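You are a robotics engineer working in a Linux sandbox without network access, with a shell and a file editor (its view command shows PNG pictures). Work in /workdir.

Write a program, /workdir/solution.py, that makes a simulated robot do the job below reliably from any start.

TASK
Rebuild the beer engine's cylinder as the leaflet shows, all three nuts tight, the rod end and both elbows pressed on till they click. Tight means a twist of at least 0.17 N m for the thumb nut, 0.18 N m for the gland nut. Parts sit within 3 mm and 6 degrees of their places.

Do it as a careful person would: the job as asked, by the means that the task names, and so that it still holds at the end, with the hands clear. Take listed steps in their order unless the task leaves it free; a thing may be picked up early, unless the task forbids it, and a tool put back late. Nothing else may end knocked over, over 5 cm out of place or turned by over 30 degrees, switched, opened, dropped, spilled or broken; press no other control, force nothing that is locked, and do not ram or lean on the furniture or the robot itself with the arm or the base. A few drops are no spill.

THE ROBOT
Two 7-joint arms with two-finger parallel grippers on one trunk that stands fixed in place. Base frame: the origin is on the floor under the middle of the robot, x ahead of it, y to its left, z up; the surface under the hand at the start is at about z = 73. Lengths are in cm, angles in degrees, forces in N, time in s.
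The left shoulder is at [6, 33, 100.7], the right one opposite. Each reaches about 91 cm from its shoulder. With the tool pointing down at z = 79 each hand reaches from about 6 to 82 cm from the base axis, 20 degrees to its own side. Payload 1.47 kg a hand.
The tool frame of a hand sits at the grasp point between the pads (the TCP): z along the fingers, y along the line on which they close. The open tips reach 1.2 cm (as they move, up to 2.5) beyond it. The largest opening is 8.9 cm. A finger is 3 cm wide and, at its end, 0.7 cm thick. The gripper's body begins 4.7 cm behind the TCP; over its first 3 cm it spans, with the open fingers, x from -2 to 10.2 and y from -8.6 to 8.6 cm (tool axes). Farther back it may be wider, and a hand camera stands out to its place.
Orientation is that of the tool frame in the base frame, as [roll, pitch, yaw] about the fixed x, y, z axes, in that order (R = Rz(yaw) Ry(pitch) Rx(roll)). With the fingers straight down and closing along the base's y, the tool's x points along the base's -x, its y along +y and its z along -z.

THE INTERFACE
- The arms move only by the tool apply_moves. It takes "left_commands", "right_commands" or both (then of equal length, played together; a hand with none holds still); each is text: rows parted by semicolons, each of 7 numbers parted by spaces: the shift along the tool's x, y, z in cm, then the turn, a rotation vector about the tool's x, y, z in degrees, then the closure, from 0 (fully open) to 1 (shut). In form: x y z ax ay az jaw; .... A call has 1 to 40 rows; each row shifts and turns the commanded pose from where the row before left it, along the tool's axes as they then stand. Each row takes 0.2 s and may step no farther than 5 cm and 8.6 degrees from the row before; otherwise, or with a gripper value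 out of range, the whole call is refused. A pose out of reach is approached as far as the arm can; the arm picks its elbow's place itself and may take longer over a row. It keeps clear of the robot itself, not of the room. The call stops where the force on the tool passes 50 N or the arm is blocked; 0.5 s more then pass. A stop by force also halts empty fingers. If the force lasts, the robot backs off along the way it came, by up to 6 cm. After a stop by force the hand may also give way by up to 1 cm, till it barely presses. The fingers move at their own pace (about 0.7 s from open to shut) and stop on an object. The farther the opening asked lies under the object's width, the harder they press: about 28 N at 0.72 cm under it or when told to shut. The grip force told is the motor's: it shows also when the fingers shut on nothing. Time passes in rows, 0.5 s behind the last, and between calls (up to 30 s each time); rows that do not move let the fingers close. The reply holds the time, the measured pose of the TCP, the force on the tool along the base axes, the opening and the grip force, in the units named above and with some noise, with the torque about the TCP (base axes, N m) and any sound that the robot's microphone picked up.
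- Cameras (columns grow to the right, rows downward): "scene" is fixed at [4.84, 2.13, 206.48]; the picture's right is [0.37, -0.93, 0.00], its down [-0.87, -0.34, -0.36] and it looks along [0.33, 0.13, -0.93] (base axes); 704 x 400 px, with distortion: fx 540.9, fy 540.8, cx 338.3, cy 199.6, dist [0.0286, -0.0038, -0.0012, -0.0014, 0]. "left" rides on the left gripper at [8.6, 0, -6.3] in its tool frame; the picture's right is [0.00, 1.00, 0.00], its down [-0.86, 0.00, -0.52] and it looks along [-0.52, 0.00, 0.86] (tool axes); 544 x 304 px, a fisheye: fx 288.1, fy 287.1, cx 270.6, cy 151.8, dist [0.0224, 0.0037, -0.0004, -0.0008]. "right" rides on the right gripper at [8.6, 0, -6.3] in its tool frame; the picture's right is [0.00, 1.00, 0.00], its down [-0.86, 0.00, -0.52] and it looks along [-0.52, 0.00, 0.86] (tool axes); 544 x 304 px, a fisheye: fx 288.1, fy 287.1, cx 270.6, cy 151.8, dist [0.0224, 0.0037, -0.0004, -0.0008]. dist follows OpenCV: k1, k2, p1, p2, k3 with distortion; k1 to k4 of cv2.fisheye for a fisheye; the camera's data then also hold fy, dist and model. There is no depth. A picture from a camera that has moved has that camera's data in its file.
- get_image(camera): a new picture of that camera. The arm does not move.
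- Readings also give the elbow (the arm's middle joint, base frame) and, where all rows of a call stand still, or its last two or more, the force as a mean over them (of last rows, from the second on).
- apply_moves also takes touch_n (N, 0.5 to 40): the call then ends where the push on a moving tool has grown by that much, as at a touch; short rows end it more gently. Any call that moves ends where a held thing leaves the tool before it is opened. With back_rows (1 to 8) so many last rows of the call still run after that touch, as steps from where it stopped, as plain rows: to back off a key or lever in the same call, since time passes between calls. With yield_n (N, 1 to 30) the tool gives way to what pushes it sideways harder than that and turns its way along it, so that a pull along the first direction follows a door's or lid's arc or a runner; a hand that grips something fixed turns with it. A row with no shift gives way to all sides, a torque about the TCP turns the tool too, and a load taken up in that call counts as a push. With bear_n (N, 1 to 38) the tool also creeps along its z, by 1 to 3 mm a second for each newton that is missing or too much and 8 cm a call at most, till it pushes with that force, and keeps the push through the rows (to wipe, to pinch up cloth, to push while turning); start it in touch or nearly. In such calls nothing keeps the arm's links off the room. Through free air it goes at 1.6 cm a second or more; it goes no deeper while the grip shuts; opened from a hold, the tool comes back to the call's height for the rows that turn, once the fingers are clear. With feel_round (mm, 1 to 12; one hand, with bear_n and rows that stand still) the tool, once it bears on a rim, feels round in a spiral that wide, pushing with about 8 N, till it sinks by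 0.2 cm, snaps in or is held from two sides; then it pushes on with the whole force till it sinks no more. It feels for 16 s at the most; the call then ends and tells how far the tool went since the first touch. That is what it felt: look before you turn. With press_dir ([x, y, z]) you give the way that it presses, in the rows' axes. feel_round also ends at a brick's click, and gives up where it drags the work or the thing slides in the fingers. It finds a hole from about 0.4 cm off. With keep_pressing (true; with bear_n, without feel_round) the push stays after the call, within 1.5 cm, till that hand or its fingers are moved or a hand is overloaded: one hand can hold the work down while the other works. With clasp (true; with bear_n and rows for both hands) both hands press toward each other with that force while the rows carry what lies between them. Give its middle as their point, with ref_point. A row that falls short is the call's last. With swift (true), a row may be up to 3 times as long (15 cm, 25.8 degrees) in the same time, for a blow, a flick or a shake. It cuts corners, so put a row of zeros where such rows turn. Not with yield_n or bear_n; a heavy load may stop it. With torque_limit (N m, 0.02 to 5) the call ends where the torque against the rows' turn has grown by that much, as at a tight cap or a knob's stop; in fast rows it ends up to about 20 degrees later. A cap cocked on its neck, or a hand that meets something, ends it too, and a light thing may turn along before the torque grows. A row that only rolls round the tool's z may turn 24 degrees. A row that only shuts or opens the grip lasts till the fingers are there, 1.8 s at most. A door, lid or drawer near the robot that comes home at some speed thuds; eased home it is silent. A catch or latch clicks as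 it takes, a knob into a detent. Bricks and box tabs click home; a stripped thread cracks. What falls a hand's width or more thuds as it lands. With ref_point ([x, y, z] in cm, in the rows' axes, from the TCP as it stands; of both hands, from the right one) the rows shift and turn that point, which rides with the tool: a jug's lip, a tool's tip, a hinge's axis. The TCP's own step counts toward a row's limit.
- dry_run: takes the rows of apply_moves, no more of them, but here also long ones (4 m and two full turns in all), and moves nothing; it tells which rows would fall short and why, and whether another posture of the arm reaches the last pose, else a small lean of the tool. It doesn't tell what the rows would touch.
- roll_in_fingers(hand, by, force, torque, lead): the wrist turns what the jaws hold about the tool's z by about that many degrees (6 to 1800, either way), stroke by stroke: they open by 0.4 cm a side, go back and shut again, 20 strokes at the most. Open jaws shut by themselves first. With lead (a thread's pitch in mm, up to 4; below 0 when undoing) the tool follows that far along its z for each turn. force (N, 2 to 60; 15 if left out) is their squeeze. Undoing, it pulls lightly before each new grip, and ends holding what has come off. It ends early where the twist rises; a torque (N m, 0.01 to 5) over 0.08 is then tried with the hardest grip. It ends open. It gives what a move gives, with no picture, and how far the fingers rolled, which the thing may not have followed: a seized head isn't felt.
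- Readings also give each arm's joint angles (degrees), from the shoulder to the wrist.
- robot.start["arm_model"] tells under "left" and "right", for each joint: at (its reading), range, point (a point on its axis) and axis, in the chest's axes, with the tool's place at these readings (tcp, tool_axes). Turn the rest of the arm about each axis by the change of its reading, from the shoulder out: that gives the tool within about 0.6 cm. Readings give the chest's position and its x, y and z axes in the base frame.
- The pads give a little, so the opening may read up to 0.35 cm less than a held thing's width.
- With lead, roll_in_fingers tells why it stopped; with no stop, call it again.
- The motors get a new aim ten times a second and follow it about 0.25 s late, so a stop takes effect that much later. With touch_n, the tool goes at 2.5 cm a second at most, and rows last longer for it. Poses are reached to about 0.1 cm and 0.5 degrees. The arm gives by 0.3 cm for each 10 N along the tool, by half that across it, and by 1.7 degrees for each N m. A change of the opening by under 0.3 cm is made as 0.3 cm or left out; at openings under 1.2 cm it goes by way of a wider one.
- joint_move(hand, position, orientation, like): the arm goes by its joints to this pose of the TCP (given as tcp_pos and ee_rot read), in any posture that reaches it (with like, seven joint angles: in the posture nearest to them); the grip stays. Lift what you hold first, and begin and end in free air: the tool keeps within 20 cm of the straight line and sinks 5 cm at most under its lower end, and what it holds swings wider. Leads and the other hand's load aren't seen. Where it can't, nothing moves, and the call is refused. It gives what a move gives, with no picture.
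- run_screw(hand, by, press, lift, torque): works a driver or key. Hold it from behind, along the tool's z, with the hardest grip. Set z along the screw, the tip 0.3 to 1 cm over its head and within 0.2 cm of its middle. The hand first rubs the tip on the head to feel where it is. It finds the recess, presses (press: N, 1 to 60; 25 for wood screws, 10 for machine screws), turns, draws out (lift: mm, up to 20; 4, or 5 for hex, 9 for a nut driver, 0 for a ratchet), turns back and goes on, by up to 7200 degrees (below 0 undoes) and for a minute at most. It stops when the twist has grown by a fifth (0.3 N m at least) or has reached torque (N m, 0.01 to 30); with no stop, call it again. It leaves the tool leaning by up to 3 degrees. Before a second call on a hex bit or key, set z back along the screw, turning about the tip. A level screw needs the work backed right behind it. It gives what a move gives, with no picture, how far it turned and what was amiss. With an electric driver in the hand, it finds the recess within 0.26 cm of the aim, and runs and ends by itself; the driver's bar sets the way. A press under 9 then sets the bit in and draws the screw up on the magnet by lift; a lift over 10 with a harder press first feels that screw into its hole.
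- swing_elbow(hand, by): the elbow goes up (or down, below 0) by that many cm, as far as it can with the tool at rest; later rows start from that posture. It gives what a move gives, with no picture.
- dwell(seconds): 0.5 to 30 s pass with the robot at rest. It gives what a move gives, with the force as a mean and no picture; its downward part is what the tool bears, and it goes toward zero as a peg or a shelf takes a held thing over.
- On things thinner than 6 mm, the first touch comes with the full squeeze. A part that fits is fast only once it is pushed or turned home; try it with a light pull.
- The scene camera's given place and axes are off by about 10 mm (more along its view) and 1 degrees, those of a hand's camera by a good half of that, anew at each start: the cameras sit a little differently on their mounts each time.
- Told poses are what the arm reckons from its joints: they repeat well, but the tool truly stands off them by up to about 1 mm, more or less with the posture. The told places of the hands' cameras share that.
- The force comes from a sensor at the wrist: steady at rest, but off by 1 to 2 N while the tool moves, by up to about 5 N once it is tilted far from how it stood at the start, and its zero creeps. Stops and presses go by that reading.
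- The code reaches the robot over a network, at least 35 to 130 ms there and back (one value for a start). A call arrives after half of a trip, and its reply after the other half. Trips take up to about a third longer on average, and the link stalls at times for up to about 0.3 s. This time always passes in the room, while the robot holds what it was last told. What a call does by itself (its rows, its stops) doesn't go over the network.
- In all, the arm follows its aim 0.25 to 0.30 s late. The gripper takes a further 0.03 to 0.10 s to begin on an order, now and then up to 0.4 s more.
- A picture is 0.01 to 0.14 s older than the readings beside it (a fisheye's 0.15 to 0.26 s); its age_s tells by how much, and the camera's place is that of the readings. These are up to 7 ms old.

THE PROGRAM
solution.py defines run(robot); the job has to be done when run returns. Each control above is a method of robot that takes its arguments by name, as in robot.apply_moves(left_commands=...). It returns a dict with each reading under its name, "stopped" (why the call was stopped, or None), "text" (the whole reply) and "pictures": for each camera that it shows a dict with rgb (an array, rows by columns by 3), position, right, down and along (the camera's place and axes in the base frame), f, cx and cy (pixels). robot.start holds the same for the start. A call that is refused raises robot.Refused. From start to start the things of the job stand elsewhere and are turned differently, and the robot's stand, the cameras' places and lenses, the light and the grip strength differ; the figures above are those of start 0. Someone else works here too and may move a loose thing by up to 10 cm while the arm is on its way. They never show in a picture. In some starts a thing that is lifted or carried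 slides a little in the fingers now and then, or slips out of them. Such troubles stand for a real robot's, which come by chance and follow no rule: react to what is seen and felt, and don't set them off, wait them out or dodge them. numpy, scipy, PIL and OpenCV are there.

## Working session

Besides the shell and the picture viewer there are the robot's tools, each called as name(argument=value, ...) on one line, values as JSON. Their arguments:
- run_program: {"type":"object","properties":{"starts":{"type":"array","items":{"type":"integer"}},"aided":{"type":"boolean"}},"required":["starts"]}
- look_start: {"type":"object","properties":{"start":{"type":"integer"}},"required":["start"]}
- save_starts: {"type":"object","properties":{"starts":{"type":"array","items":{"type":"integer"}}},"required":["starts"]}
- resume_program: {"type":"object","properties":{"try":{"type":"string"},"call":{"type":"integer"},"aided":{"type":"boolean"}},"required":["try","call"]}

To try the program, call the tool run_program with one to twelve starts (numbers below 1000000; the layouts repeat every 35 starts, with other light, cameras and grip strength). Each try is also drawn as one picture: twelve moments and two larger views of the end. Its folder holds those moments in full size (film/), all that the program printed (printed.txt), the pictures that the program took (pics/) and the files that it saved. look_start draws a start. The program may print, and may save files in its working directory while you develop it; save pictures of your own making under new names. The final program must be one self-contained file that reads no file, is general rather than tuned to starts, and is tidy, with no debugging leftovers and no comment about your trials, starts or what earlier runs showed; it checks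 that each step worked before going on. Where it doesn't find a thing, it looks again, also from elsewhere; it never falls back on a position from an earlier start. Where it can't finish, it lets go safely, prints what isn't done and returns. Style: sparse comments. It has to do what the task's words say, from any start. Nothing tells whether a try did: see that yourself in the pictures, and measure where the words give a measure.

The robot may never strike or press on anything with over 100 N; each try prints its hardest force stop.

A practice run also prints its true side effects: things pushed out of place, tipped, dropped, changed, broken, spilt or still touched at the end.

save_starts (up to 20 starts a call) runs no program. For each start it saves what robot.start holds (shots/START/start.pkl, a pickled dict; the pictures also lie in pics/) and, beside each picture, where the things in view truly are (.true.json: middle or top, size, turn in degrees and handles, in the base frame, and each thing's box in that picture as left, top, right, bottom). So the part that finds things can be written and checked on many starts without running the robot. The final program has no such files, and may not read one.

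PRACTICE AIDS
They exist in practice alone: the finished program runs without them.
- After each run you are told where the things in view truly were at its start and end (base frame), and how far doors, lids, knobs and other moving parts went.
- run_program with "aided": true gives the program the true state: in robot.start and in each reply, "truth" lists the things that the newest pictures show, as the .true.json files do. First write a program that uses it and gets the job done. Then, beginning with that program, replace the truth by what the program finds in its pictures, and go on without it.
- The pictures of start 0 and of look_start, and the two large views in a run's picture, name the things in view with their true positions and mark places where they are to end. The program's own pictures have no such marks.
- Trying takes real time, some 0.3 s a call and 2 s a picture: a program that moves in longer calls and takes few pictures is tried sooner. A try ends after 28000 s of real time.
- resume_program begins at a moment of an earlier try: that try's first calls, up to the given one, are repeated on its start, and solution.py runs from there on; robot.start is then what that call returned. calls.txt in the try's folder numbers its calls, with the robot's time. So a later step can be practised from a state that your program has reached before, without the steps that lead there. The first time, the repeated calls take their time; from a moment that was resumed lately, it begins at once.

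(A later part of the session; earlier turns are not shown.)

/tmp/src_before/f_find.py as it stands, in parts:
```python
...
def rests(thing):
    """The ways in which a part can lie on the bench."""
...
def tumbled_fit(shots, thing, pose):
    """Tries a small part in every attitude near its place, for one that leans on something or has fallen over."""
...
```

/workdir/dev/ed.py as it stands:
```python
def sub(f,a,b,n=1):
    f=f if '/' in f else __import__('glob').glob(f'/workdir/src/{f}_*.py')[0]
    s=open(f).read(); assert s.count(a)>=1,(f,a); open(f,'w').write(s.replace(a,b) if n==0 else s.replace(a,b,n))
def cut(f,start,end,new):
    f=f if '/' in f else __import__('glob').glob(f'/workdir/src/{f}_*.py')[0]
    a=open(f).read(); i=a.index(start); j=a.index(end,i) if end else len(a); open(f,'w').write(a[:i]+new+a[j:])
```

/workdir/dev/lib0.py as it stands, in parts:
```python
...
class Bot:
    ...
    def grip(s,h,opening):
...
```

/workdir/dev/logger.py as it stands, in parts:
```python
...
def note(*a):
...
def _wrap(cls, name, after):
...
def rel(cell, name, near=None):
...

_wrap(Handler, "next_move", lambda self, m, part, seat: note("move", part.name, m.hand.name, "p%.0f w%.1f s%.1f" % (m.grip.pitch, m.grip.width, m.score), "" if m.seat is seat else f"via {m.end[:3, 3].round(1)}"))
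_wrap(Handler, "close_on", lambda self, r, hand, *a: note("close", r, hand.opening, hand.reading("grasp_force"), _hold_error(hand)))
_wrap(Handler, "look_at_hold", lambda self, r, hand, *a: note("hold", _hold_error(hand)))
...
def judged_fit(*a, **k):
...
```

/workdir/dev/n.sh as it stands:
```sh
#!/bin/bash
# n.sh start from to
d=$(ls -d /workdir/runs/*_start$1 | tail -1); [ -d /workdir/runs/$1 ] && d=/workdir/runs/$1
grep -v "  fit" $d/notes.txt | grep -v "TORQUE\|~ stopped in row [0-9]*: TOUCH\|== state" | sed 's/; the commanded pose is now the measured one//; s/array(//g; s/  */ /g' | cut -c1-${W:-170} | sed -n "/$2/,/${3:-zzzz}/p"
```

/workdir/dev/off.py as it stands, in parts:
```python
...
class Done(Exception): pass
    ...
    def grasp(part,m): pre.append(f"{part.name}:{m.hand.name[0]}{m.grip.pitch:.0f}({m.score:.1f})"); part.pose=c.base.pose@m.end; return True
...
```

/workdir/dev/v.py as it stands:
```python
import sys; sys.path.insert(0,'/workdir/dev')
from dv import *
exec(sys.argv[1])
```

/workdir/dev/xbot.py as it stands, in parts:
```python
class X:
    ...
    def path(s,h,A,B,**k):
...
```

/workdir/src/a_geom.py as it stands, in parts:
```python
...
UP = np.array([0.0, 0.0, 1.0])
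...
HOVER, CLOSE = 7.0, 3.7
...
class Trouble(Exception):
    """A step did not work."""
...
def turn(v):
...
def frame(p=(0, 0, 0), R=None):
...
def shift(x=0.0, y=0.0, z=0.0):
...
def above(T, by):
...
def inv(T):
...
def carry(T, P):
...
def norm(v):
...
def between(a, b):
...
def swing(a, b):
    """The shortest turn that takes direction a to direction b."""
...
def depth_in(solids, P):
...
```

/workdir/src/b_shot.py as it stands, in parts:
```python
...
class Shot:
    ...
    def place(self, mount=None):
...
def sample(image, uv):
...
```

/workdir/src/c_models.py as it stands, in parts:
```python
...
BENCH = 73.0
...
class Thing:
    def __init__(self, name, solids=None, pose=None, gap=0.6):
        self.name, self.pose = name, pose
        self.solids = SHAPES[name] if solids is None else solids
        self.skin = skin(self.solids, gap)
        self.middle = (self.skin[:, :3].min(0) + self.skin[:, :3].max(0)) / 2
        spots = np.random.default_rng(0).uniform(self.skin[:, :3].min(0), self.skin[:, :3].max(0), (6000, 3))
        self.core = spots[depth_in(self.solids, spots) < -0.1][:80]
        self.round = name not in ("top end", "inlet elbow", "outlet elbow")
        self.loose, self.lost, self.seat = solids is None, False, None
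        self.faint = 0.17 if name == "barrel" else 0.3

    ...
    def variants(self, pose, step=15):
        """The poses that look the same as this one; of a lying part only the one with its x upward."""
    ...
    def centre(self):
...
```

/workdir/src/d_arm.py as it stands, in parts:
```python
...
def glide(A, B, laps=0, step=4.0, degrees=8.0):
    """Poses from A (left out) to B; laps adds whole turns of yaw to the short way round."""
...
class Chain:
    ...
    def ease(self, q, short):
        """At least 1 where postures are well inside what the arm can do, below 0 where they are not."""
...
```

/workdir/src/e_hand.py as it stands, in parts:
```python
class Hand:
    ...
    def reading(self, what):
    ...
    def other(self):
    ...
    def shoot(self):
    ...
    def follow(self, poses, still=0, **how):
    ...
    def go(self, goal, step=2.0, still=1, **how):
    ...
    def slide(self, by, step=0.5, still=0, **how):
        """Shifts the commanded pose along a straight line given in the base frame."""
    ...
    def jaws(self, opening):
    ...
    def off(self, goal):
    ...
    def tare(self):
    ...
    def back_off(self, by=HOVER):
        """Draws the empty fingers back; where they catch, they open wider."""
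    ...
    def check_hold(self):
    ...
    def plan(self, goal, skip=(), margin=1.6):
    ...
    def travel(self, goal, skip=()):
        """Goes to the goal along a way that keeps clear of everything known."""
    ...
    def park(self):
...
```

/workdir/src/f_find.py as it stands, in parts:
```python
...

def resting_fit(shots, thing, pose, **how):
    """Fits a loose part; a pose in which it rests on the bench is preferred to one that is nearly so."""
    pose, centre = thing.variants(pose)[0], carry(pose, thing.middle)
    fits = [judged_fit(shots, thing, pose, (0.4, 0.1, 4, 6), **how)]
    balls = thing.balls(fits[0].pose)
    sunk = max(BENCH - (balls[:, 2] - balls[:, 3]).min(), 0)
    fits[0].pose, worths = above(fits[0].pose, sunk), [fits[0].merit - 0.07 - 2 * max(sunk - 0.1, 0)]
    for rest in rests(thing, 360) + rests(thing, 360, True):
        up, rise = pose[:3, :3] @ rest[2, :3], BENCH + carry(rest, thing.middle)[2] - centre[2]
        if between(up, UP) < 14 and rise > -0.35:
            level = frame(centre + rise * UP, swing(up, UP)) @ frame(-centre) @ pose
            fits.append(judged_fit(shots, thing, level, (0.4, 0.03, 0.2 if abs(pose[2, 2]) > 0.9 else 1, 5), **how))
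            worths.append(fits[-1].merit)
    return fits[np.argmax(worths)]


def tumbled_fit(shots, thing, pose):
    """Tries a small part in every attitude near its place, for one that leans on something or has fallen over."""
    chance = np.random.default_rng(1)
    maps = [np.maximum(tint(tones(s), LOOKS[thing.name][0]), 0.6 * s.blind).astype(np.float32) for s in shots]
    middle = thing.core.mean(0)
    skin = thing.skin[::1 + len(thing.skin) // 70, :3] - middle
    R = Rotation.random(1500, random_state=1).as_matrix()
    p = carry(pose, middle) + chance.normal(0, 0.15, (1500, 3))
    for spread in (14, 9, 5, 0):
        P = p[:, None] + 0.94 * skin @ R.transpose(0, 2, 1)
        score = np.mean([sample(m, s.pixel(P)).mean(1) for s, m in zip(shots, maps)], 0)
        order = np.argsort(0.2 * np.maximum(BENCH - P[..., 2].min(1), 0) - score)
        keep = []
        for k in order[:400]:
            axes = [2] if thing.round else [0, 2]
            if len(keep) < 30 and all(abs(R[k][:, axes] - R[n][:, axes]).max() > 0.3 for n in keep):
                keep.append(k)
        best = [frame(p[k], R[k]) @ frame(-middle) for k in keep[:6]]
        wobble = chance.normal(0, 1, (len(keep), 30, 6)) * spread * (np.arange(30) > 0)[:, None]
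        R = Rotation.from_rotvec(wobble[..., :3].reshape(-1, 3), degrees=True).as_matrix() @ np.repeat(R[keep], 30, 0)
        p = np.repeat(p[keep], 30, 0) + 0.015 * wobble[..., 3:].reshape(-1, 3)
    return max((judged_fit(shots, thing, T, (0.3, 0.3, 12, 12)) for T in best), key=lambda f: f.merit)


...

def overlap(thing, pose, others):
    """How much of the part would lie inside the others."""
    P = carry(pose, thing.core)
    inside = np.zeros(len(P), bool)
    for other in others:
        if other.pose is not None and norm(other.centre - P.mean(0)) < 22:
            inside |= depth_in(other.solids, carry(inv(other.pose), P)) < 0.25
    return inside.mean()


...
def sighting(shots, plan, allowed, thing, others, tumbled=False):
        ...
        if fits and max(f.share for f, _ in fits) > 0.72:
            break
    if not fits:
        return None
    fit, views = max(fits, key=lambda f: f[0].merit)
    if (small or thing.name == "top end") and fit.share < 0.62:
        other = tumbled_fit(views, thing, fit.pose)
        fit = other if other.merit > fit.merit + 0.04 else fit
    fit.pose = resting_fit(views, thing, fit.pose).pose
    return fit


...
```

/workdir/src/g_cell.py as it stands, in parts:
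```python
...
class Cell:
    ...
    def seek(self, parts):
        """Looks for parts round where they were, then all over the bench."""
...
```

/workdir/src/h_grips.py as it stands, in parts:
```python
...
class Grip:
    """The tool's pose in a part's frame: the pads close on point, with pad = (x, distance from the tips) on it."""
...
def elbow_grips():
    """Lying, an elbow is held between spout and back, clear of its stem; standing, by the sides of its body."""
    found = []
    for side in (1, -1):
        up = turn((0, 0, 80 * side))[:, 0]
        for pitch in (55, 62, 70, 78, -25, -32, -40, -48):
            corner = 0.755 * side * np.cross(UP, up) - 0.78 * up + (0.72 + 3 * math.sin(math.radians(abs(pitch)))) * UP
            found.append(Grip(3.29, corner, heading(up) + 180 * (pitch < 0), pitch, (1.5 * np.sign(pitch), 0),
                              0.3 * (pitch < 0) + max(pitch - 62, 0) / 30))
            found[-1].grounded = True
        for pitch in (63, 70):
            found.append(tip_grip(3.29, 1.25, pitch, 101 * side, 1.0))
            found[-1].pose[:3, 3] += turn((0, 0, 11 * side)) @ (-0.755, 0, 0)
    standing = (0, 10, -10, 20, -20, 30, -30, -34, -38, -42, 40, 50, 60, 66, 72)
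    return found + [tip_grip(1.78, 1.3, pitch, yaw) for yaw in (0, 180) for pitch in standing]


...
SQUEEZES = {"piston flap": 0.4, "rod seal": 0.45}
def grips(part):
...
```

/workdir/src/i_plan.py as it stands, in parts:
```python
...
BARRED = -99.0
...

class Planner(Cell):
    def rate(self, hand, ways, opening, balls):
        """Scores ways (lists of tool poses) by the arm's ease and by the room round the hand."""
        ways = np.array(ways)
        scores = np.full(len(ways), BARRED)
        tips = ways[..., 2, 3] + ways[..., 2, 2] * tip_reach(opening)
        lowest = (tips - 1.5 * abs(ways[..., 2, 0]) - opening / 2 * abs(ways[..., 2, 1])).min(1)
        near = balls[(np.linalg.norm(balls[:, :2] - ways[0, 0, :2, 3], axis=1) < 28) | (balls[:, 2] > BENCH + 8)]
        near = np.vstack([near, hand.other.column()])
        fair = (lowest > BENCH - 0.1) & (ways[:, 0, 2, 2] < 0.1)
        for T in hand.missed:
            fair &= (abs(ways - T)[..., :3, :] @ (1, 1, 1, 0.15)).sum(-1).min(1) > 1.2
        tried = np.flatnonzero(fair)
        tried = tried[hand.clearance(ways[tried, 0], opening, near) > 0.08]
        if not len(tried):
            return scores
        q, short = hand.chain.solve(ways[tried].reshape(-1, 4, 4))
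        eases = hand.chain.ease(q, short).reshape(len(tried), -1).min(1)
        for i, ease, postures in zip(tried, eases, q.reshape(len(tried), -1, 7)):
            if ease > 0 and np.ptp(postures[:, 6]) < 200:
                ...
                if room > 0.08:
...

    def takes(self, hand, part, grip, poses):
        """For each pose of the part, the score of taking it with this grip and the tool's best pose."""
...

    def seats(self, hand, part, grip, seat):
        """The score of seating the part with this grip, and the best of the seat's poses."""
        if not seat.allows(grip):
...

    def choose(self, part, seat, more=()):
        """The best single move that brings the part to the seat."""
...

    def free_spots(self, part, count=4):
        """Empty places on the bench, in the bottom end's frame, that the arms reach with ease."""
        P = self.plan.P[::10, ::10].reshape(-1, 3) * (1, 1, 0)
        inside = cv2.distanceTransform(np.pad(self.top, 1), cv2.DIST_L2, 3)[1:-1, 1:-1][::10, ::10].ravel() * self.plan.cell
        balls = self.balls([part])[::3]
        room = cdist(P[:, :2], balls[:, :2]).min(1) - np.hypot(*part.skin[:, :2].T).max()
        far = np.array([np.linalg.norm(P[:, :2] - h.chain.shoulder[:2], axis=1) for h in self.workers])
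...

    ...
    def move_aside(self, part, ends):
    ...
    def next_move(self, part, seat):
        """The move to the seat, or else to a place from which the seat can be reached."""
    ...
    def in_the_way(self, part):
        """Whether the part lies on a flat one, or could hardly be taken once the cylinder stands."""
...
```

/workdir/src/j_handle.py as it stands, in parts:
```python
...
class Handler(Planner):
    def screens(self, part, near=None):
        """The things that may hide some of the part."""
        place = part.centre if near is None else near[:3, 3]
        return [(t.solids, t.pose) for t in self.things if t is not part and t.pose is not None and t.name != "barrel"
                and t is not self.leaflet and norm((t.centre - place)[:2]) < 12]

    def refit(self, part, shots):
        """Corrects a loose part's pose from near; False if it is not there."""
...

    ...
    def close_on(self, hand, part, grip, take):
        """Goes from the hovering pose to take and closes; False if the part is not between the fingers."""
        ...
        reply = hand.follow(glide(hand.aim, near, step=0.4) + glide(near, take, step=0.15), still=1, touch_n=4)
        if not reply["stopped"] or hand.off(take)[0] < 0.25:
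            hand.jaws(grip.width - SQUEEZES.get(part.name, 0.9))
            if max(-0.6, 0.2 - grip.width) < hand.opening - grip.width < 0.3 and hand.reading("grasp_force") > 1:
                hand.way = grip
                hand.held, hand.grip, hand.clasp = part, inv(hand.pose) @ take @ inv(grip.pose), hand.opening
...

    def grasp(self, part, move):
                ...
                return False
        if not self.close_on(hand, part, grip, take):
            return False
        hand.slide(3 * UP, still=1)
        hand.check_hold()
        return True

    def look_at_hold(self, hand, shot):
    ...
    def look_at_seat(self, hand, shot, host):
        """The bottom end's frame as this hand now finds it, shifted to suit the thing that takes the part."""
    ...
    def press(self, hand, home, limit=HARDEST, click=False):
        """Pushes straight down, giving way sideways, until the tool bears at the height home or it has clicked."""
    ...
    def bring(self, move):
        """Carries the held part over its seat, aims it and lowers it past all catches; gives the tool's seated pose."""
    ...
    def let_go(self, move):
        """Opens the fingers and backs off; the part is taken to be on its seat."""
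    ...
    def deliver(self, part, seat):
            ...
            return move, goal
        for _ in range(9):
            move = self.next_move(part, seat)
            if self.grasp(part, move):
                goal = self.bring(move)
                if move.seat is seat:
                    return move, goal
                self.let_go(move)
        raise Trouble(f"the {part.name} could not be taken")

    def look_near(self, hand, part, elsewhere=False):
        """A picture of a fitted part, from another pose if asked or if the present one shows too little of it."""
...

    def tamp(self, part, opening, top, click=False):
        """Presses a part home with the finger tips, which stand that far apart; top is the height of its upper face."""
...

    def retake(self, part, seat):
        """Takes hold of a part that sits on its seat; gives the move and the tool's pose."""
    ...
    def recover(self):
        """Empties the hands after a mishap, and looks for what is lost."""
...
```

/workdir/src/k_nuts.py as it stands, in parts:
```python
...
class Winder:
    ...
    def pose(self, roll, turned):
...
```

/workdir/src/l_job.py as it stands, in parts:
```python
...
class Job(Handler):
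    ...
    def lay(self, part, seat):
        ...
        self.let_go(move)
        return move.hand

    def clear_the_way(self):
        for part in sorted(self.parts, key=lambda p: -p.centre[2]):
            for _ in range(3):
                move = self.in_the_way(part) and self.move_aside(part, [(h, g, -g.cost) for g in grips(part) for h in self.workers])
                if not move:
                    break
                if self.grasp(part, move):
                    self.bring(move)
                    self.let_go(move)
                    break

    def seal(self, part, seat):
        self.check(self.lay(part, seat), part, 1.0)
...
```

```bash
cd /workdir && python3 - <<'EOF'
import sys; sys.path.insert(0,'dev')
from ed import *
sub('h','np.cross(UP, up) - 0.78 * up','np.cross(UP, up) - 0.7 * up')
sub('j','''        if not reply["stopped"] or hand.off(take)[0] < 0.25:
            hand.jaws(grip.width - SQUEEZES.get(part.name, 0.9))
            if max(-0.6, 0.2 - grip.width) < hand.opening - grip.width < 0.3 and hand.reading("grasp_force") > 1:
''','''        if not reply["stopped"] or hand.off(take)[0] < 0.25 + 0.15 * grip.grounded:
            if grip.grounded:
                hand.slide(-0.5 * UP, 0.07, touch_n=3)
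                hand.slide(0.1 * UP, still=1)
            hand.jaws(grip.width - SQUEEZES.get(part.name, 0.9))
            least = max(grip.width - 0.35 - 0.25 * (part.name in SQUEEZES), 0.2)
            if least < hand.opening < grip.width + 0.3 and hand.reading("grasp_force") > 1:
''')
sub('j','''        if not self.close_on(hand, part, grip, take):
            return False
        hand.slide(3 * UP, still=1)
        hand.check_hold()
        return True
''','''        part.tries.append(take)
        if not self.close_on(hand, part, grip, take):
            return False
        hand.slide(3 * UP, still=1)
        hand.check_hold()
        part.tries.clear()
        return True

    def pick_up(self, part, choose):
        """Takes a part by the move that choose gives, and returns that move; a cramped part is dragged clear first."""
        for _ in range(9):
            move = choose() if len(part.tries) < 4 else None
            if not move:
                self.drag_clear(part)
            elif self.grasp(part, move):
                return move
        raise Trouble(f"the {part.name} could not be taken")
''')
sub('c','''        self.loose, self.lost, self.seat = solids is None, False, None
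''','''        self.loose, self.lost, self.seat, self.tries = solids is None, False, None, []
''')
cut('i','    def takes(','    def seats(','''    def approaches(self, hand, part, tools, opening):
        """Scores tool poses at a part; one that has been tried in vain counts for less."""
        ways = [[T, T @ shift(z=-2), T @ shift(z=-4.5), T @ shift(z=-HOVER), above(T, 3)] for T in tools]
        scores = self.rate(hand, ways, opening, self.balls([part]))
        return scores - 0.6 * sum(alike(np.array(tools), T) for T in part.tries)

    def takes(self, hand, part, grip, poses):
        """For each pose of the part, the score of taking it with this grip and the tool's best pose."""
        tools = np.array([part.variants(pose) for pose in poses]) @ grip.pose
        scores = self.approaches(hand, part, tools.reshape(-1, 4, 4), grip.gap).reshape(len(poses), -1)
        return scores.max(1), tools[np.arange(len(poses)), scores.argmax(1)]

''')
sub('i','''            fair &= (abs(ways - T)[..., :3, :] @ (1, 1, 1, 0.15)).sum(-1).min(1) > 1.2
''','''            fair &= ~alike(ways, T).any(1)
''')
sub('i','''class Planner(Cell):''','''def alike(poses, T):
    return (abs(poses - T)[..., :3, :] @ (1, 1, 1, 0.15)).sum(-1) < 1.2


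class Planner(Cell):''')
sub('i','''    def free_spots(self, part, count=4):
        """Empty places on the bench, in the bottom end's frame, that the arms reach with ease."""
        P = self.plan.P[::10, ::10].reshape(-1, 3) * (1, 1, 0)
        inside = cv2.distanceTransform(np.pad(self.top, 1), cv2.DIST_L2, 3)[1:-1, 1:-1][::10, ::10].ravel() * self.plan.cell
        balls = self.balls([part])[::3]
''','''    def from_edge(self, P):
        """How far inside the bench's edge the points lie."""
        depth = cv2.distanceTransform(np.pad(self.top, 1), cv2.DIST_L2, 3) * self.plan.cell
        cells = ((P - self.plan.P[0, 0]) @ self.plan.origin[:3, :3]) / self.plan.cell + 1
        return sample(depth, cells[:, None, 1::-1])[:, 0]

    def free_spots(self, part, count=4):
        """Empty places on the bench, in the bottom end's frame, that the arms reach with ease."""
        P = self.plan.P[::10, ::10].reshape(-1, 3) * (1, 1, 0)
        inside, balls = self.from_edge(P), self.balls([part])[::3]
''')
sub('i','''        if not move:
            part.lost = True
            raise Trouble(f"no grip for the {part.name}")
        return move
''','''        return move
''')
sub('j','''        for _ in range(9):
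            move = self.next_move(part, seat)
            if self.grasp(part, move):
                goal = self.bring(move)
                if move.seat is seat:
                    return move, goal
                self.let_go(move)
        raise Trouble(f"the {part.name} could not be taken")

    def look_near''','''        for _ in range(7):
            move = self.pick_up(part, lambda: self.next_move(part, seat))
            goal = self.bring(move)
            if move.seat is seat:
                return move, goal
            self.let_go(move)
        raise Trouble(f"the {part.name} gets no nearer to its seat")

    def look_near''')
cut('j','    def tamp(','    def retake(','''    def touch(self, part, opening, top, yaws):
        """Sets the finger tips, that far apart, on the point top of a part; gives the hand and its pose for that."""
        choices = []
        for hand, pitch in product(self.workers, (0, 15, -15, 30, -34, 40, 50, 66)):
            point = carry(inv(self.base.pose), top)
            tools = [hand.base @ Grip(opening, point, yaw, pitch, (-1.4 * np.sign(pitch), 0)).pose for yaw in yaws]
            scores = self.approaches(hand, part, tools, opening)
            choices.append((scores.max() - abs(pitch) / 45, hand, tools[scores.argmax()]))
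        score, hand, tool = max(choices, key=lambda c: c[0])
        if score < BARRED / 2:
            raise Trouble(f"no way to press the {part.name}")
        hand.other.park()
        hand.jaws(opening)
        hand.travel(above(tool, 1.8) @ shift(z=-HOVER))
        tool = self.look_at_seat(hand, hand.shoot(), None) @ inv(hand.base) @ tool
        hand.go(above(tool, 1.8), 1)
        hand.tare()
        hand.go(tool, 0.15, still=2, touch_n=3)
        return hand, tool

    def tamp(self, part, opening, top, click=False):
        """Presses a part home with the finger tips; top is the height of its upper face."""
        hand, tool = self.touch(part, opening, carry(part.pose, top * UP), range(0, 360, 15))
        home = self.press(hand, tool[2, 3], click=click)
        hand.go(above(tool, 1.8))
        hand.go(above(tool, 1.8) @ shift(z=-HOVER), still=2)
        return hand, home

    def drag_clear(self, part):
        """Draws a low part away from what is close by, with the finger tips bearing on it, and looks for it anew."""
        own, others = part.balls(), self.balls([part])
        others = others[(others[:, 2] > own[:, 2].min() + 0.25) & (cdist(others[:, :3], [part.centre])[:, 0] < 10)]
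        part.tries, part.lost = [], True

        def room(by):
            return min(cdist(own[:, :2] + by[:2], others[:, :2]).min(initial=2.5), self.from_edge(own[:, :3] + by).min() - 0.5)

        way = max((turn((0, 0, a))[:, 0] for a in range(0, 360, 10)), key=lambda w: sum(room(t * w) / t for t in (0.5, 1, 2, 3)))
        if np.ptp(own[:, 2]) > 2.7 or room(2.5 * way) < room(0 * way) + 0.5:
            raise Trouble(f"no grip for the {part.name}")
        crest = own[own[:, 2] > own[:, 2].max() - 0.15, :3]
        top = crest.mean(0) if part.tilt > 45 else crest[(crest @ way).argmax()]
        hand, tool = self.touch(part, 0, top, range(0, 360, 15))
        down = (tool[:3, :3].T @ -UP).round(4).tolist()
        hand.follow([hand.aim] * 4 + glide(hand.aim, frame(2.5 * way) @ hand.aim, step=0.2), 1, bear_n=4, press_dir=down)
        hand.slide(2 * UP)
        hand.back_off()
        self.seek([part])

''')
sub('j','def touch(self, part, opening, top, yaws):','def touch(self, part, opening, top):')
sub('j','(-1.4 * np.sign(pitch), 0)).pose for yaw in yaws]','(-1.4 * np.sign(pitch), 0)).pose for yaw in range(0, 360, 15)]')
sub('j',', range(0, 360, 15))\n',')\n',0)
cut('l','    def clear_the_way(','    def seal(','''    def clear_the_way(self):
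        for part in sorted(self.parts, key=lambda p: -p.centre[2]):
            if self.in_the_way(part):
                ends = [(hand, grip, -grip.cost) for grip in grips(part) for hand in self.workers]
                move = self.pick_up(part, lambda: self.move_aside(part, ends))
                self.bring(move)
                self.let_go(move)

''')
EOF
cat dev/off.py
```

```text
"""offline planning over all layouts: python3 dev/off.py lo hi"""
import sys; sys.path.insert(0,'/workdir/dev')
from dv import *
FIX=pickle.load(open('/workdir/dev/keep/fix.pkl','rb'))
class R: pass
def layout(k):
    r=R(); r.start=pickle.load(open(f'/workdir/shots/{k}/start.pkl','rb'))
    c=Job(r); B=FIX[k].copy(); B[2,3]=73; c.base.pose=B; c.block.pose=B@shift(BLOCK_X)
    c.workers=[h for h in c.hands if apart(frame(h.chain.shoulder),B)<80]
    for h in c.hands: h.base=B
    T={}
    for cam in ('scene','left','right'):
        for t in json.load(open(f'/workdir/shots/{k}/pics/000_{cam}.true.json'))['things']: T[t['name'],tuple(t['centre'])]=t
    for t in T.values():
        n=t['name'].replace('cylinder ','')
        if n=='leaflet': c.leaflet.pose=frame((*t['centre'][:2],73))@spin(z=t['yaw']+90)@shift(-7.1)@spin(y=LEAFLET_LEAN); continue
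        ps=[p for p in c.parts if p.name==n and p.pose is None]
        if not ps: continue
        p=ps[0]
        if n.endswith('elbow') or n=='rod end':
            rs=rests(p); rng=np.random.default_rng(k+int(os.environ.get('SEED',0))*100); best=None
            for i in rng.permutation(len(rs)):
                T0=frame((*t['centre'][:2],73+max(0,t['centre'][2]-73.8)*(n!='rod end')))@rs[i]
                d=min(0.02,min(depth_in(o.solids,carry(inv(o.pose),p.balls(T0)[:,:3])).min() for o in (c.base,c.block)))
                if best is None or d>best[0]+.03: best=(d,T0)
            p.pose=best[1]
        else:
            Rz=spin(z=t['yaw']+90); m=carry(Rz,p.middle); p.pose=frame((t['centre'][0]-m[0],t['centre'][1]-m[1],t['foot_top_z'][0]))@Rz
    c.plan=Plan(B,(-36,34),(-42,58),0.2); L=carry(inv(B),c.plan.P); c.top=((L[...,0]>-25.5)&(L[...,1]>-31)).astype(np.uint8); c.floor=73
    return c
class Done(Exception): pass
def dry(c,k):
    out=[]
    def deliver(part,seat):
        for _ in range(4):
            t=time.time()
            try: m=c.next_move(part,seat)
            except Trouble as e: out.append('FAIL!'); part.pose=c.base.pose@seat.poses[0]; raise Done
            out.append(f"{m.hand.name[0]}{m.grip.pitch:.0f}"+(f"({m.score:.1f})" if m.score<2.5 else '')+('' if m.seat is seat else '>')+(f'[{time.time()-t:.0f}s]' if time.time()-t>8 else ''))
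            part.pose=c.base.pose@m.end
            if m.seat is seat: raise Done
    c.deliver=deliver; c.rod_tip=lambda p:np.zeros(3)
    for p in c.parts:
        if p.pose is None: p.pose=c.base.pose@shift(-12,-12)@rests(p)[0]
    pre=[]
    def grasp(part,m): pre.append(f"{part.name}:{m.hand.name[0]}{m.grip.pitch:.0f}({m.score:.1f})"); part.pose=c.base.pose@m.end; return True
    c.grasp=grasp; c.bring=c.let_go=lambda m:None
    t=time.time(); c.clear_the_way(); pre.append('%.0fs'%(time.time()-t))
    for name,step in c.steps():
        if name is None: continue
        ps=[p for p in c.parts if p.name==name and p.loose and p.pose is not None]
        out.append('|'+name.split()[0][:3])
        if not ps:
            p=[p for p in c.parts if p.name==name and p.loose][0]; p.pose=c.base.pose@shift(-12,-12)@rests(p)[0]; ps=[p]; out.append('?')
        try: step(ps[0])
        except Done: pass
        if name=='thumb nut': ps[0].pose=shift(z=-.55)@ps[0].pose
        if name=='gland nut': ps[0].pose=shift(z=-.5)@ps[0].pose
        ps[0].loose=False
    s=' '.join(out).replace(' |','|'); print(k,*pre,s if len(sys.argv)>2 else s[s.rindex('|inl'):],flush=True)
if __name__=='__main__':
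    for k in eval(sys.argv[1]): dry(layout(k),k)
```

```bash
cd /workdir && python3 - <<'EOF'
import sys; sys.path.insert(0,'dev')
from ed import *
cut('l','    def clear_the_way(','    def seal(','''    def clear_the_way(self):
        for part in sorted(self.parts, key=lambda p: -p.centre[2]):
            ends = [(hand, grip, -grip.cost) for grip in grips(part) for hand in self.workers]
            for _ in range(2):
                if not self.in_the_way(part):
                    break
                with suppress(Trouble):
                    move = self.pick_up(part, lambda: self.move_aside(part, ends))
                    self.bring(move)
                    self.let_go(move)
                    break
                self.recover()

''')
sub('/workdir/dev/logger.py','''lambda self, m, part, seat: note("move", part.name, m.hand.name,''','''lambda self, m, part, seat: note("no move") if not m else note("move", part.name, m.hand.name,''')
sub('/workdir/dev/logger.py','''_wrap(Handler, "close_on",''','''_wrap(Handler, "move_aside", lambda self, m, part, ends: note("aside", part.name, m and (m.hand.name, "lean %.0f w%.1f g%.1f c%.1f s%.1f" % (between(m.take[:3, 2], -UP), m.grip.width, m.grip.gap, m.grip.cost, m.score)), rel(self, part.name, part.centre)))
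_wrap(Handler, "drag_clear", lambda self, r, part: note("dragged", part.name))
_Trouble_init = Trouble.__init__
Trouble.__init__ = lambda self, *a: (note("trouble", *a), _Trouble_init(self, *a))[1]
_wrap(Handler, "close_on",''')
sub('/workdir/dev/off.py','''            try: m=c.next_move(part,seat)
            except Trouble as e: out''','''            m=c.next_move(part,seat)
            if not m: out''')
sub('/workdir/dev/off.py','''    c.grasp=grasp;''','''    def drag(part): pre.append('DRAG '+part.name); raise Trouble
    c.drag_clear=drag; c.recover=lambda:None
    c.grasp=grasp;''')
EOF
python3 dev/v.py "
for k in (14,22,31,3):
    c,_=cell_of(k,'01'); p=part_of(c,'outlet elbow'); t=time.time()
    ends=[(h,g,-g.cost) for g in grips(p) for h in c.workers]
    print(k,[q.name for q in c.parts if c.in_the_way(q)],carry(inv(c.base.pose),p.centre),(inv(c.base.pose)@p.pose)[:3,:3].T.round(2).tolist())
    m=c.move_aside(p,ends)
    print(m and (m.hand.name,between(m.take[:3,2],-UP),m.grip.width,m.grip.gap,m.grip.cost,m.score,m.grip.pose[:3,1]),time.time()-t)
"
```

```text
14 ['outlet elbow'] [6.622 3.216 0.659] [[0.95, -0.22, 0.21], [0.2, -0.05, -0.98], [0.22, 0.98, 0.0]]
None 16.63385558128357
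22 ['outlet elbow'] [-5.66   4.613  1.098] [[-0.52, 0.82, 0.22], [-0.16, 0.16, -0.97], [-0.84, -0.54, 0.05]]
None 16.689107179641724
31 ['outlet elbow', 'inlet valve'] [-24.72   -4.284   0.676] [[-0.59, -0.78, 0.21], [-0.13, -0.17, -0.98], [0.8, -0.6, 0.0]]
('left', 12.000000000539135, np.float64(3.2901931281902037), np.float64(3.8401931281902035), np.float64(1.6333333333333335), np.float64(3.711572674043306), array([ 0., -0., -1.])) 5.795294523239136
3 ['outlet elbow'] [-23.638  13.645   0.905] [[0.62, 0.74, 0.26], [0.29, 0.09, -0.95], [-0.73, 0.66, -0.16]]
('right', 29.735335598316503, 3.29, 4.390000000000001, 0.26666666666666666, np.float64(6.014432850563627), array([0.985, 0.174, 0.   ])) 3.2920544147491455
```

```bash
cd /workdir && python3 dev/v.py "
ims=[]
for k in (14,22,3):
    c,shots=cell_of(k,'01'); p=part_of(c,'outlet elbow')
    print([t for s in shots.values() if s.call<50 for t in s.truth if 'outlet' in t['name']][0])
    v=best_views([s for s in shots.values() if s.call<50 and s.fisheye],carry(p.pose,p.core),5)
    ims+=draw_on(v,p,sc=300)
    f=judged_fit(v,p,p.pose,(0.4,0.3,10,8)); print(f.merit,(inv(c.base.pose)@f.pose)[:3].round(2).tolist(),judged_fit(v,p,p.pose,(0.4,0.03,1,5)).merit)
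tile(ims,1520)
"
```

```text
{'name': 'outlet elbow', 'centre': [67.4, 10.2, 74.0], 'size': [1.8, 3.3, 3.3], 'yaw': -13.0, 'tilt': 90, 'foot_top_z': [72.8, 75.3]}
0.8684969729374536 [[0.96, 0.14, 0.23, 6.97], [-0.23, -0.03, 0.97, 1.45], [0.14, -0.99, 0.01, 0.69]] 0.8459638814417569
{'name': 'outlet elbow', 'centre': [50.1, 11.6, 74.3], 'size': [1.8, 3.3, 3.3], 'yaw': -58.0, 'tilt': 90, 'foot_top_z': [73.1, 75.5]}
0.8895866559959933 [[-0.52, -0.18, -0.83, -4.69], [0.82, 0.16, -0.55, 6.12], [0.23, -0.97, 0.06, 1.22]] 0.8594027614022912
{'name': 'outlet elbow', 'centre': [27.1, 5.7, 74.2], 'size': [1.8, 3.3, 3.3], 'yaw': 170.0, 'tilt': 114, 'foot_top_z': [72.3, 76.1]}
0.7074388361304946 [[0.62, 0.3, -0.72, -21.96], [0.73, 0.11, 0.67, 13.09], [0.28, -0.95, -0.15, 1.4]] 0.6928013910388606
```

View /tmp/m.png

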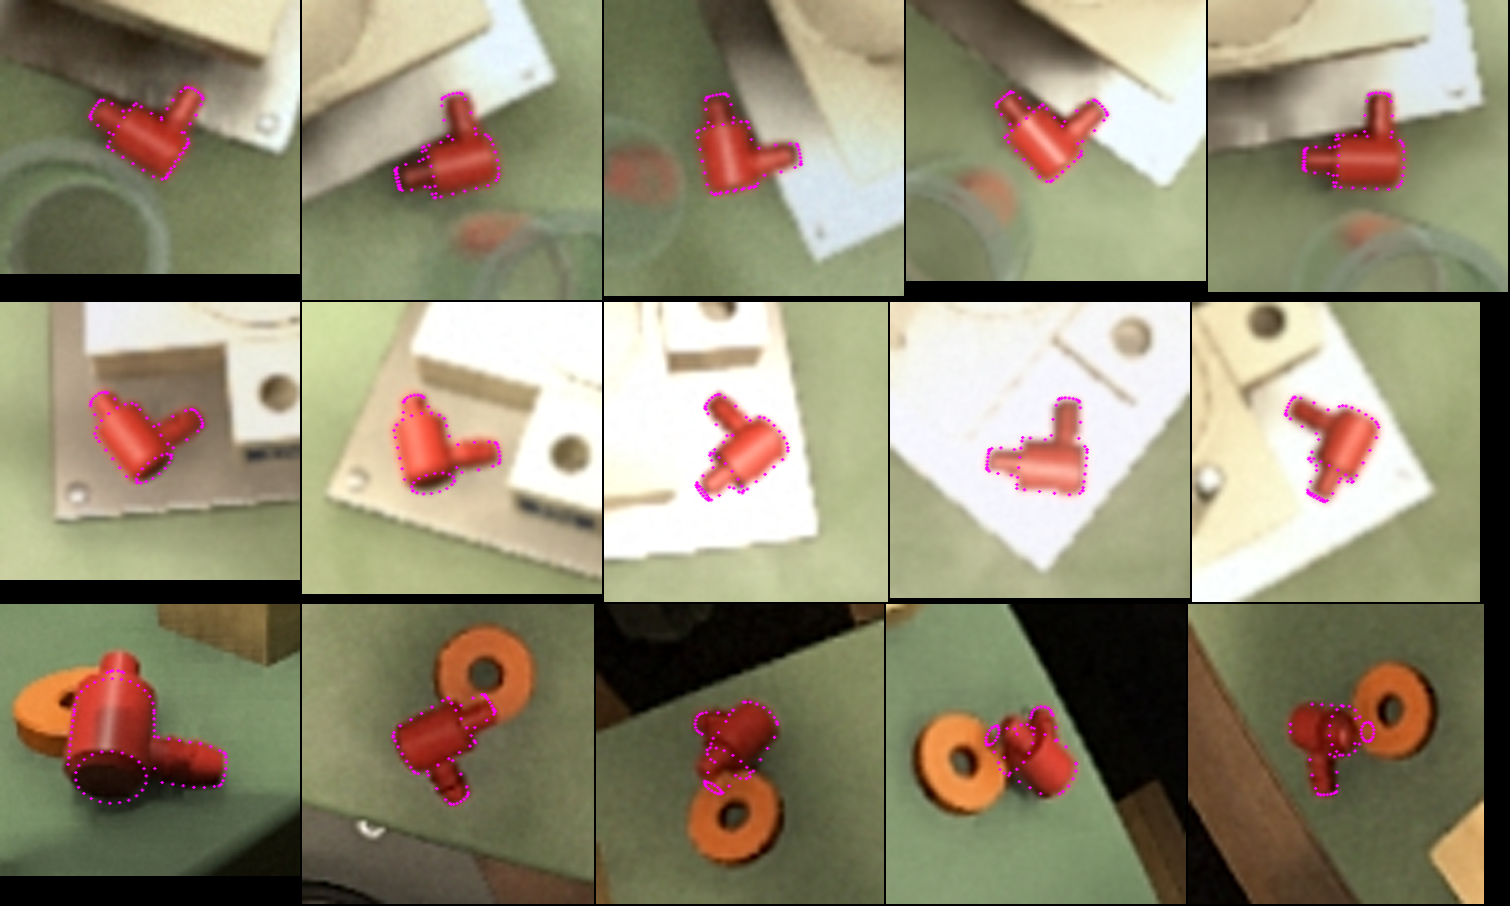

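```bash
cd /workdir && python3 - <<'EOF'
import sys; sys.path.insert(0,'dev')
from ed import *
cut('f','def resting_fit(','def tumbled_fit(','''def resting_fit(shots, thing, pose, screens, **how):
    """Fits a loose part; a pose in which it rests on the bench is preferred to one in which it leans on something."""
    def gaps(T):
        P, r = np.hsplit(thing.balls(T), [3])
        beside = [(depth_in(solids, carry(inv(at), P)) - r[:, 0]).min() for solids, at in screens]
        return (P[:, 2:] - r).min() - BENCH, min(beside, default=9)

    def tried(T, spread, doubt):
        fit = judged_fit(shots, thing, T, spread, screens=screens, **how)
        under, beside = gaps(fit.pose)
        fit.worth = fit.merit - doubt + 2 * min(under + 0.1, 0) + 0.8 * np.clip(beside + 0.15, -0.15, 0)
        fit.pose = above(fit.pose, max(-under, 0))
        return fit

    pose, centre = thing.variants(pose)[0], carry(pose, thing.middle)
    fits, upright = [tried(pose, (0.4, 0.1, 4, 6), 0.07)], abs(pose[2, 2]) > 0.9
    for rest in rests(thing, 360) + rests(thing, 360, True):
        up, rise = pose[:3, :3] @ rest[2, :3], BENCH + carry(rest, thing.middle)[2] - centre[2]
        if between(up, UP) < 14 and rise > -0.35:
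            level = frame(centre + rise * UP, swing(up, UP)) @ frame(-centre) @ pose
            fits.append(tried(level, (0.4, 0.03, 0.2 if upright else 1, 5), 0))
    for way in range(0, 360, 60) if gaps(fits[0].pose)[1] < 0.3 and not upright and thing.middle[2] < 2 else ():
        T = frame(centre, turn(turn((0, 0, way))[:, 0] * 14)) @ frame(-centre) @ fits[0].pose
        T = above(T, -min(gaps(T)[0], 0.3))
        T = next((above(T, z) for z in np.arange(0, 0.9, 0.1) if gaps(above(T, z))[1] > -0.1), T)
        fits.append(tried(T, (0.4, 0.05, 4, 6), 0.07))
    return max(fits, key=lambda f: f.worth)


''')
sub('f','''    fit.pose = resting_fit(views, thing, fit.pose).pose
''','''    fit.pose = resting_fit(views, thing, fit.pose, screens_at(carry(fit.pose, thing.middle), others)).pose
''')
sub('f','''def overlap(thing, pose, others):''','''def screens_at(place, things):
    """Those of the things that may hide what lies at the place."""
    return [(t.solids, t.pose) for t in things if t.pose is not None and t.name not in ("barrel", "leaflet")
            and norm((t.centre - place)[:2]) < 12]


def overlap(thing, pose, others):''')
cut('j','    def screens(','    def refit(','''    def screens(self, part, near=None):
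        return screens_at(part.centre if near is None else near[:3, 3], [t for t in self.things if t is not part])

''')
EOF
cat dev/tsurvey.py; python3 dev/v.py "
ims=[]
for k in (14,22,3,31):
    c,shots=cell_of(k,'01'); p=part_of(c,'outlet elbow')
    print([t for s in shots.values() if s.call<50 for t in s.truth if 'outlet' in t['name']][0])
    n=run_state(k) and pickle.load(open(rundir(k)+'/state_01.pkl','rb'))['n']
    v=best_views([s for s in shots.values() if s.call<=n and s.fisheye],carry(p.pose,p.core),5)
    t=time.time();f=resting_fit(v,p,p.pose,c.screens(p)); p.pose=f.pose; print(f.merit,p.centre,p.tilt,f.pose[2,:3],time.time()-t)
    ims+=draw_on(v,p,sc=240)
tile(ims,1220)
"
```

```text
import sys; sys.path.insert(0,'/workdir/dev')
from dv import *
FIX=pickle.load(open('/workdir/dev/keep/fix.pkl','rb'))
class R: pass
def load(d):
    k=int(d.split('start')[1]); log=pickle.load(open(d+'/log.pkl','rb'))[:45]
    f='/tmp/sv2_%s.pkl'%os.path.basename(d)
    n=len(log)
    for i,(name,kw,r) in enumerate(log):
        if name=='apply_moves' and isinstance(r,dict) and min(r['left_opening'],r['right_opening'])<8: n=i; break
    log=log[:n]
    if os.path.exists(f): mounts,base=pickle.load(open(f,'rb')); shots=log_shots(log,mounts)
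    else:
        shots=log_shots(log); base=FIX[k%35].copy(); base[2,3]=73; mounts={'scene':np.zeros(6)}
        for h in HANDS:
            m=[s for s in shots if s.cam==h]
            if m: base=calibrate(m,base).pose; mounts[h]=m[0].mount
        pickle.dump((mounts,base),open(f,'wb')); shots=log_shots(log,mounts)
    truth={}
    for r in [log[0][2]]+[r for n,_,r in log if n=='get_image']:
        for t in r.get('truth') or []: truth[(t['name'],tuple(t['centre']))]=t
    r=R(); r.start=log[0][2]; c=Job(r); c.base.pose=base
    return c,[s for s in shots if s.cam!='scene'],list(truth.values())
def test(d):
    c,shots,truth=load(d); t0=time.time()
    c.leaflet.pose = spot_leaflet(shots, c.base.pose).pose
    c.block.pose = c.base.pose@shift(BLOCK_X)
    c.plan = Plan(c.base.pose, (-36, 34), (-42, 58), 0.2); c.top = bench_top(shots, c.plan)
    c.identify(c.parts, shots); out=[]
    for p in c.parts:
        if p.pose is None: out.append(p.name+' LOST'); continue
        ts=[t for t in truth if t['name'].endswith(p.name)]
        if not ts: continue
        t=min(ts,key=lambda t:norm(t['centre']-p.centre)); e=p.centre-t['centre']
        lim=0.45 if 'elbow' in p.name or p.name=='top end' else 0.25
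        if norm(e)>lim or (abs(p.tilt-t['tilt'])>4 and 'elbow' not in p.name): out.append('%s %s t%.0f/%d'%(p.name,e.round(2),p.tilt,t['tilt']))
    print(os.path.basename(d),'%.0fs'%(time.time()-t0),' | '.join(out),flush=True)
if __name__=='__main__':
    for pat in sys.argv[1:]:
        for d in sorted(glob.glob('/workdir/runs/'+pat)): test(d)
{'name': 'outlet elbow', 'centre': [67.4, 10.2, 74.0], 'size': [1.8, 3.3, 3.3], 'yaw': -13.0, 'tilt': 90, 'foot_top_z': [72.8, 75.3]}
0.8876107170538491 [67.384 10.29  73.939] 87.99514852108364 [-0.041 -0.999  0.035] 0.6225032806396484
{'name': 'outlet elbow', 'centre': [50.1, 11.6, 74.3], 'size': [1.8, 3.3, 3.3], 'yaw': -58.0, 'tilt': 90, 'foot_top_z': [73.1, 75.5]}
0.861439414394768 [50.162 11.584 74.114] 86.90563647739087 [ 0.224 -0.973  0.054] 0.5505120754241943
{'name': 'outlet elbow', 'centre': [27.1, 5.7, 74.2], 'size': [1.8, 3.3, 3.3], 'yaw': 170.0, 'tilt': 114, 'foot_top_z': [72.3, 76.1]}
0.884840922487091 [27.047  5.595 74.164] 112.93780697665008 [ 0.286 -0.875 -0.39 ] 0.3831634521484375
{'name': 'outlet elbow', 'centre': [41.1, -7.2, 73.7], 'size': [1.8, 3.3, 3.3], 'yaw': 53.0, 'tilt': 90, 'foot_top_z': [72.5, 74.9]}
0.831197492259578 [41.114 -7.285 73.706] 89.97315422680423 [ 0.209 -0.978  0.   ] 0.1328887939453125
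```

```bash
cd /workdir && dev/n.sh 6 "# clear" | cut -c1-150 | head -20; python3 dev/v.py "
calls(6,46,66,'left')
c,shots=cell_of(6,'01')
for p in c.things:
    if p.pose is not None: print(p.name,carry(inv(c.base.pose),p.centre).round(1),end='; ')
print(c.base.pose[:3,3],heading(c.base.pose[:3,0]),[carry(inv(c.base.pose),h.chain.shoulder) for h in c.hands])
"; ls runs/031_start6
```

```text
[46] # clear_the_way
[57] close True 3.27 22.8 err [-0.03 0.02 -0.03] tilt 90/90
[58] !! clear_the_way: the left hand finds no way to [ 50. -15. 77.]
[59] !! clear_the_way: the left hand finds no way to [51. 56. 77.]
[60] !! clear_the_way: the left hand finds no way to [59. 42. 77.]
[61] !! clear_the_way: the left hand finds no way to [59. 30. 77.]
[62] !! clear_the_way: the left hand finds no way to [ 46. -14. 77.]
[63] !! clear_the_way: the left hand finds no way to [59. 42. 77.]
[63] !! NOT DONE clear_the_way
[67] ~ left hand out of reach, approached as far as the arm can: row 6 (row 6: the arm is stretched; short by 0.9 cm and 0.0 degrees)
[68] !! real 318 cpu 98
46 pic right
47 apply 1  [ 30.04  42.97 109.95] [179.9   0.  -70.3] op 8.88 0.1 F [-0.1, 0.0, 0.1] M [0.0, -0.01, 0.0] 
48 apply 1  [ 30.04  42.97 109.96] [179.9   0.  -70.3] op 4.35 0.0 F [-0.2, -0.1, -0.1] M [0.01, -0.03, -0.01] 
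49 apply 30  [74.7  13.3  82.56] [179.8  -1.  -19.9] op 4.35 0.1 F [0.1, 0.1, 0.3] M [-0.02, 0.01, 0.0] 
50 joint 1 {'hand': 'left', 'position': [74.7, 13.3, 82.56], 'orientation': [179.8, -1.0, -19.9], 'like': [15.918864027299708, 62.54257957845063, 0.0, 44.189537326381, 0.28349251174983175, 72.28243420376971, -4.069619138354432]} [74.72 13.28 82.61] [179.7  -1.1 -19.9] op 4.35 0.0 F [0.0, -0.2, 0.2] M [0.01, 0.0, 0.0] 
51 apply 3  [74.71 13.23 82.57] [-179.8   -0.9  -19.9] op 4.35 0.1 F [0.0, 0.1, 0.2] M [-0.03, 0.0, 0.0] 
52 pic left
53 apply 4  [74.61 13.24 79.25] [-179.8   -1.   -19.4] op 4.35 0.0 F [-0.3, 0.2, 0.0] M [-0.04, -0.05, 0.0] 
54 pic left
55 apply 2  [74.89 13.18 79.24] [179.4   1.6 -19.4] op 4.35 0.0 F [-0.2, -0.1, 0.3] M [0.0, -0.03, 0.0] 
56 apply 13 {'touch_n': 4} [74.88 13.18 75.49] [179.4   1.5 -19.4] op 4.35 0.1 F [-0.3, -0.2, 0.3] M [0.02, -0.04, 0.01] 
57 apply 1  [74.91 13.21 75.59] [179.9   1.6 -19.4] op 3.27 22.8 F [-0.1, 1.0, 2.1] M [-0.01, -0.07, 0.0] 
58 apply 7  [74.84 13.13 78.54] [179.8   1.7 -19.4] op 3.27 23.0 F [-0.1, 0.2, 0.4] M [-0.04, -0.02, 0.0] 
59 apply 3  [74.83 13.13 78.53] [179.8   1.7 -19.4] op 3.27 22.6 F [-0.2, 0.1, 0.3] M [-0.02, -0.04, 0.0] 
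60 apply 3  [74.83 13.13 78.53] [179.8   1.7 -19.4] op 3.27 22.7 F [-0.3, 0.2, 0.2] M [-0.04, -0.04, 0.0] 
61 apply 3  [74.83 13.13 78.53] [179.8   1.7 -19.4] op 3.27 21.9 F [-0.1, 0.2, 0.1] M [-0.03, -0.02, 0.0] 
62 apply 3  [74.83 13.13 78.53] [179.8   1.7 -19.4] op 3.27 22.6 F [-0.2, 0.0, 0.2] M [-0.01, -0.03, 0.0] 
63 apply 3  [74.83 13.13 78.53] [179.8   1.7 -19.4] op 3.27 22.8 F [-0.1, 0.3, 0.1] M [-0.04, -0.02, 0.0] 
64 apply 3  [74.83 13.13 78.53] [179.8   1.7 -19.4] op 3.27 22.4 F [-0.1, 0.2, 0.1] M [-0.03, -0.02, 0.0] 
65 apply 12 {'touch_n': 3} [74.88 13.12 75.58] [179.9   1.7 -19.4] op 3.27 23.3 F [-0.6, 0.1, 0.9] M [0.0, -0.08, 0.01] STOP
66 apply 1  [74.88 13.12 75.56] [179.9   1.7 -19.4] op 4.4 0.0 F [-0.5, 0.0, 0.3] M [-0.01, -0.09, 0.01] 
bottom end [-1.2  0.   8.8]; block [-20.   -0.1   1.1]; leaflet [26.5 -2.3 13.5]; top end [  9.3 -12.5   2.2]; piston [ 0.6 22.1 10.5]; inlet elbow [12.2  8.   0.7]; outlet elbow [8.3 1.3 0.7]; rod seal [14.   9.2  0.5]; piston flap [12.7 20.6  0.4]; barrel seal [-18.2  21.9   0.3]; barrel seal [ -8.1 -15.5   0.3]; thumb nut [-15.4 -15.8   0.9]; thumb nut [-12.8   4.6   1.1]; gland nut [-14.5  12.6   1. ]; inlet valve [-18.3  30.7   1.4]; rod end [ -6.6 -26.3   0.9]; barrel [ 4.6 10.9  5.9]; [65.817 12.113 73.014] 0.11204567273358397 [array([-59.786,  21.004,  27.686]), array([-59.915, -44.996,  27.686])]
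calls.txt
film
film.png
fits.pkl
log00.pkl
notes.txt
pics
printed.txt
solution.py
state_01.pkl
```

```bash
cd /workdir && python3 dev/v.py "
c,shots=cell_of(6,'01'); c.reply=c.log[58][2]; h=c.hands[0]; p=part_of(c,'outlet elbow')
for x in c.hands: x.aim=x.pose
h.grip=inv(pose_of(c.log[57][2],'left'))@p.pose; h.held=p; p.pose=None
balls=h.obstacles(); B=inv(c.base.pose)
for dz in (0,2,4,8,12,16,20,24):
  row=[]
  for d in ((0,0),(2,0),(-2,0),(0,2),(0,-2)):
    T=frame((*d,dz))@h.pose; q,s=h.chain.solve([T]); row.append('%.2f/%.2f'%(h.clearance([T],h.opening,balls,q,h.load())[0],s[0]))
  print(dz,row,q[0].round())
print(carry(B,carry(h.pose,CAMERA)))
"
```

```text
0 ['2.41/0.00', '-3.89/19.91', '0.93/0.00', '2.02/0.00', '2.43/0.55'] [18. 77.  0. 24.  0. 80. -2.]
2 ['3.00/0.09', '3.00/2.07', '2.01/0.00', '2.37/0.00', '3.00/0.66'] [18. 75.  0. 24.  0. 82. -2.]
4 ['3.00/0.26', '3.00/2.35', '2.17/0.00', '2.73/0.00', '3.00/3.10'] [18. 76.  0. 22.  0. 85. -2.]
8 ['3.00/2.55', '3.00/3.02', '3.00/0.00', '3.00/0.27', '3.00/15.24'] [18. 78.  0. 22.  0. 93. -2.]
12 ['3.00/17.61', '3.00/15.96', '3.00/0.00', '3.00/1.07', '3.00/16.05'] [18. 75.  0. 22.  0. 96. -2.]
16 ['3.00/3.94', '3.00/7.84', '3.00/0.72', '3.00/15.92', '3.00/18.20'] [ 18.  72.   0.  22.   0. 100.  -2.]
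20 ['3.00/12.12', '3.00/5.54', '3.00/2.21', '3.00/15.86', '3.00/8.23'] [18. 65.  0. 22.  0. 98. -2.]
24 ['3.00/5.25', '3.00/6.92', '3.00/13.95', '3.00/5.43', '3.00/5.69'] [18. 58.  0. 22.  0. 97. -2.]
[17.311 -1.914 11.568]
```

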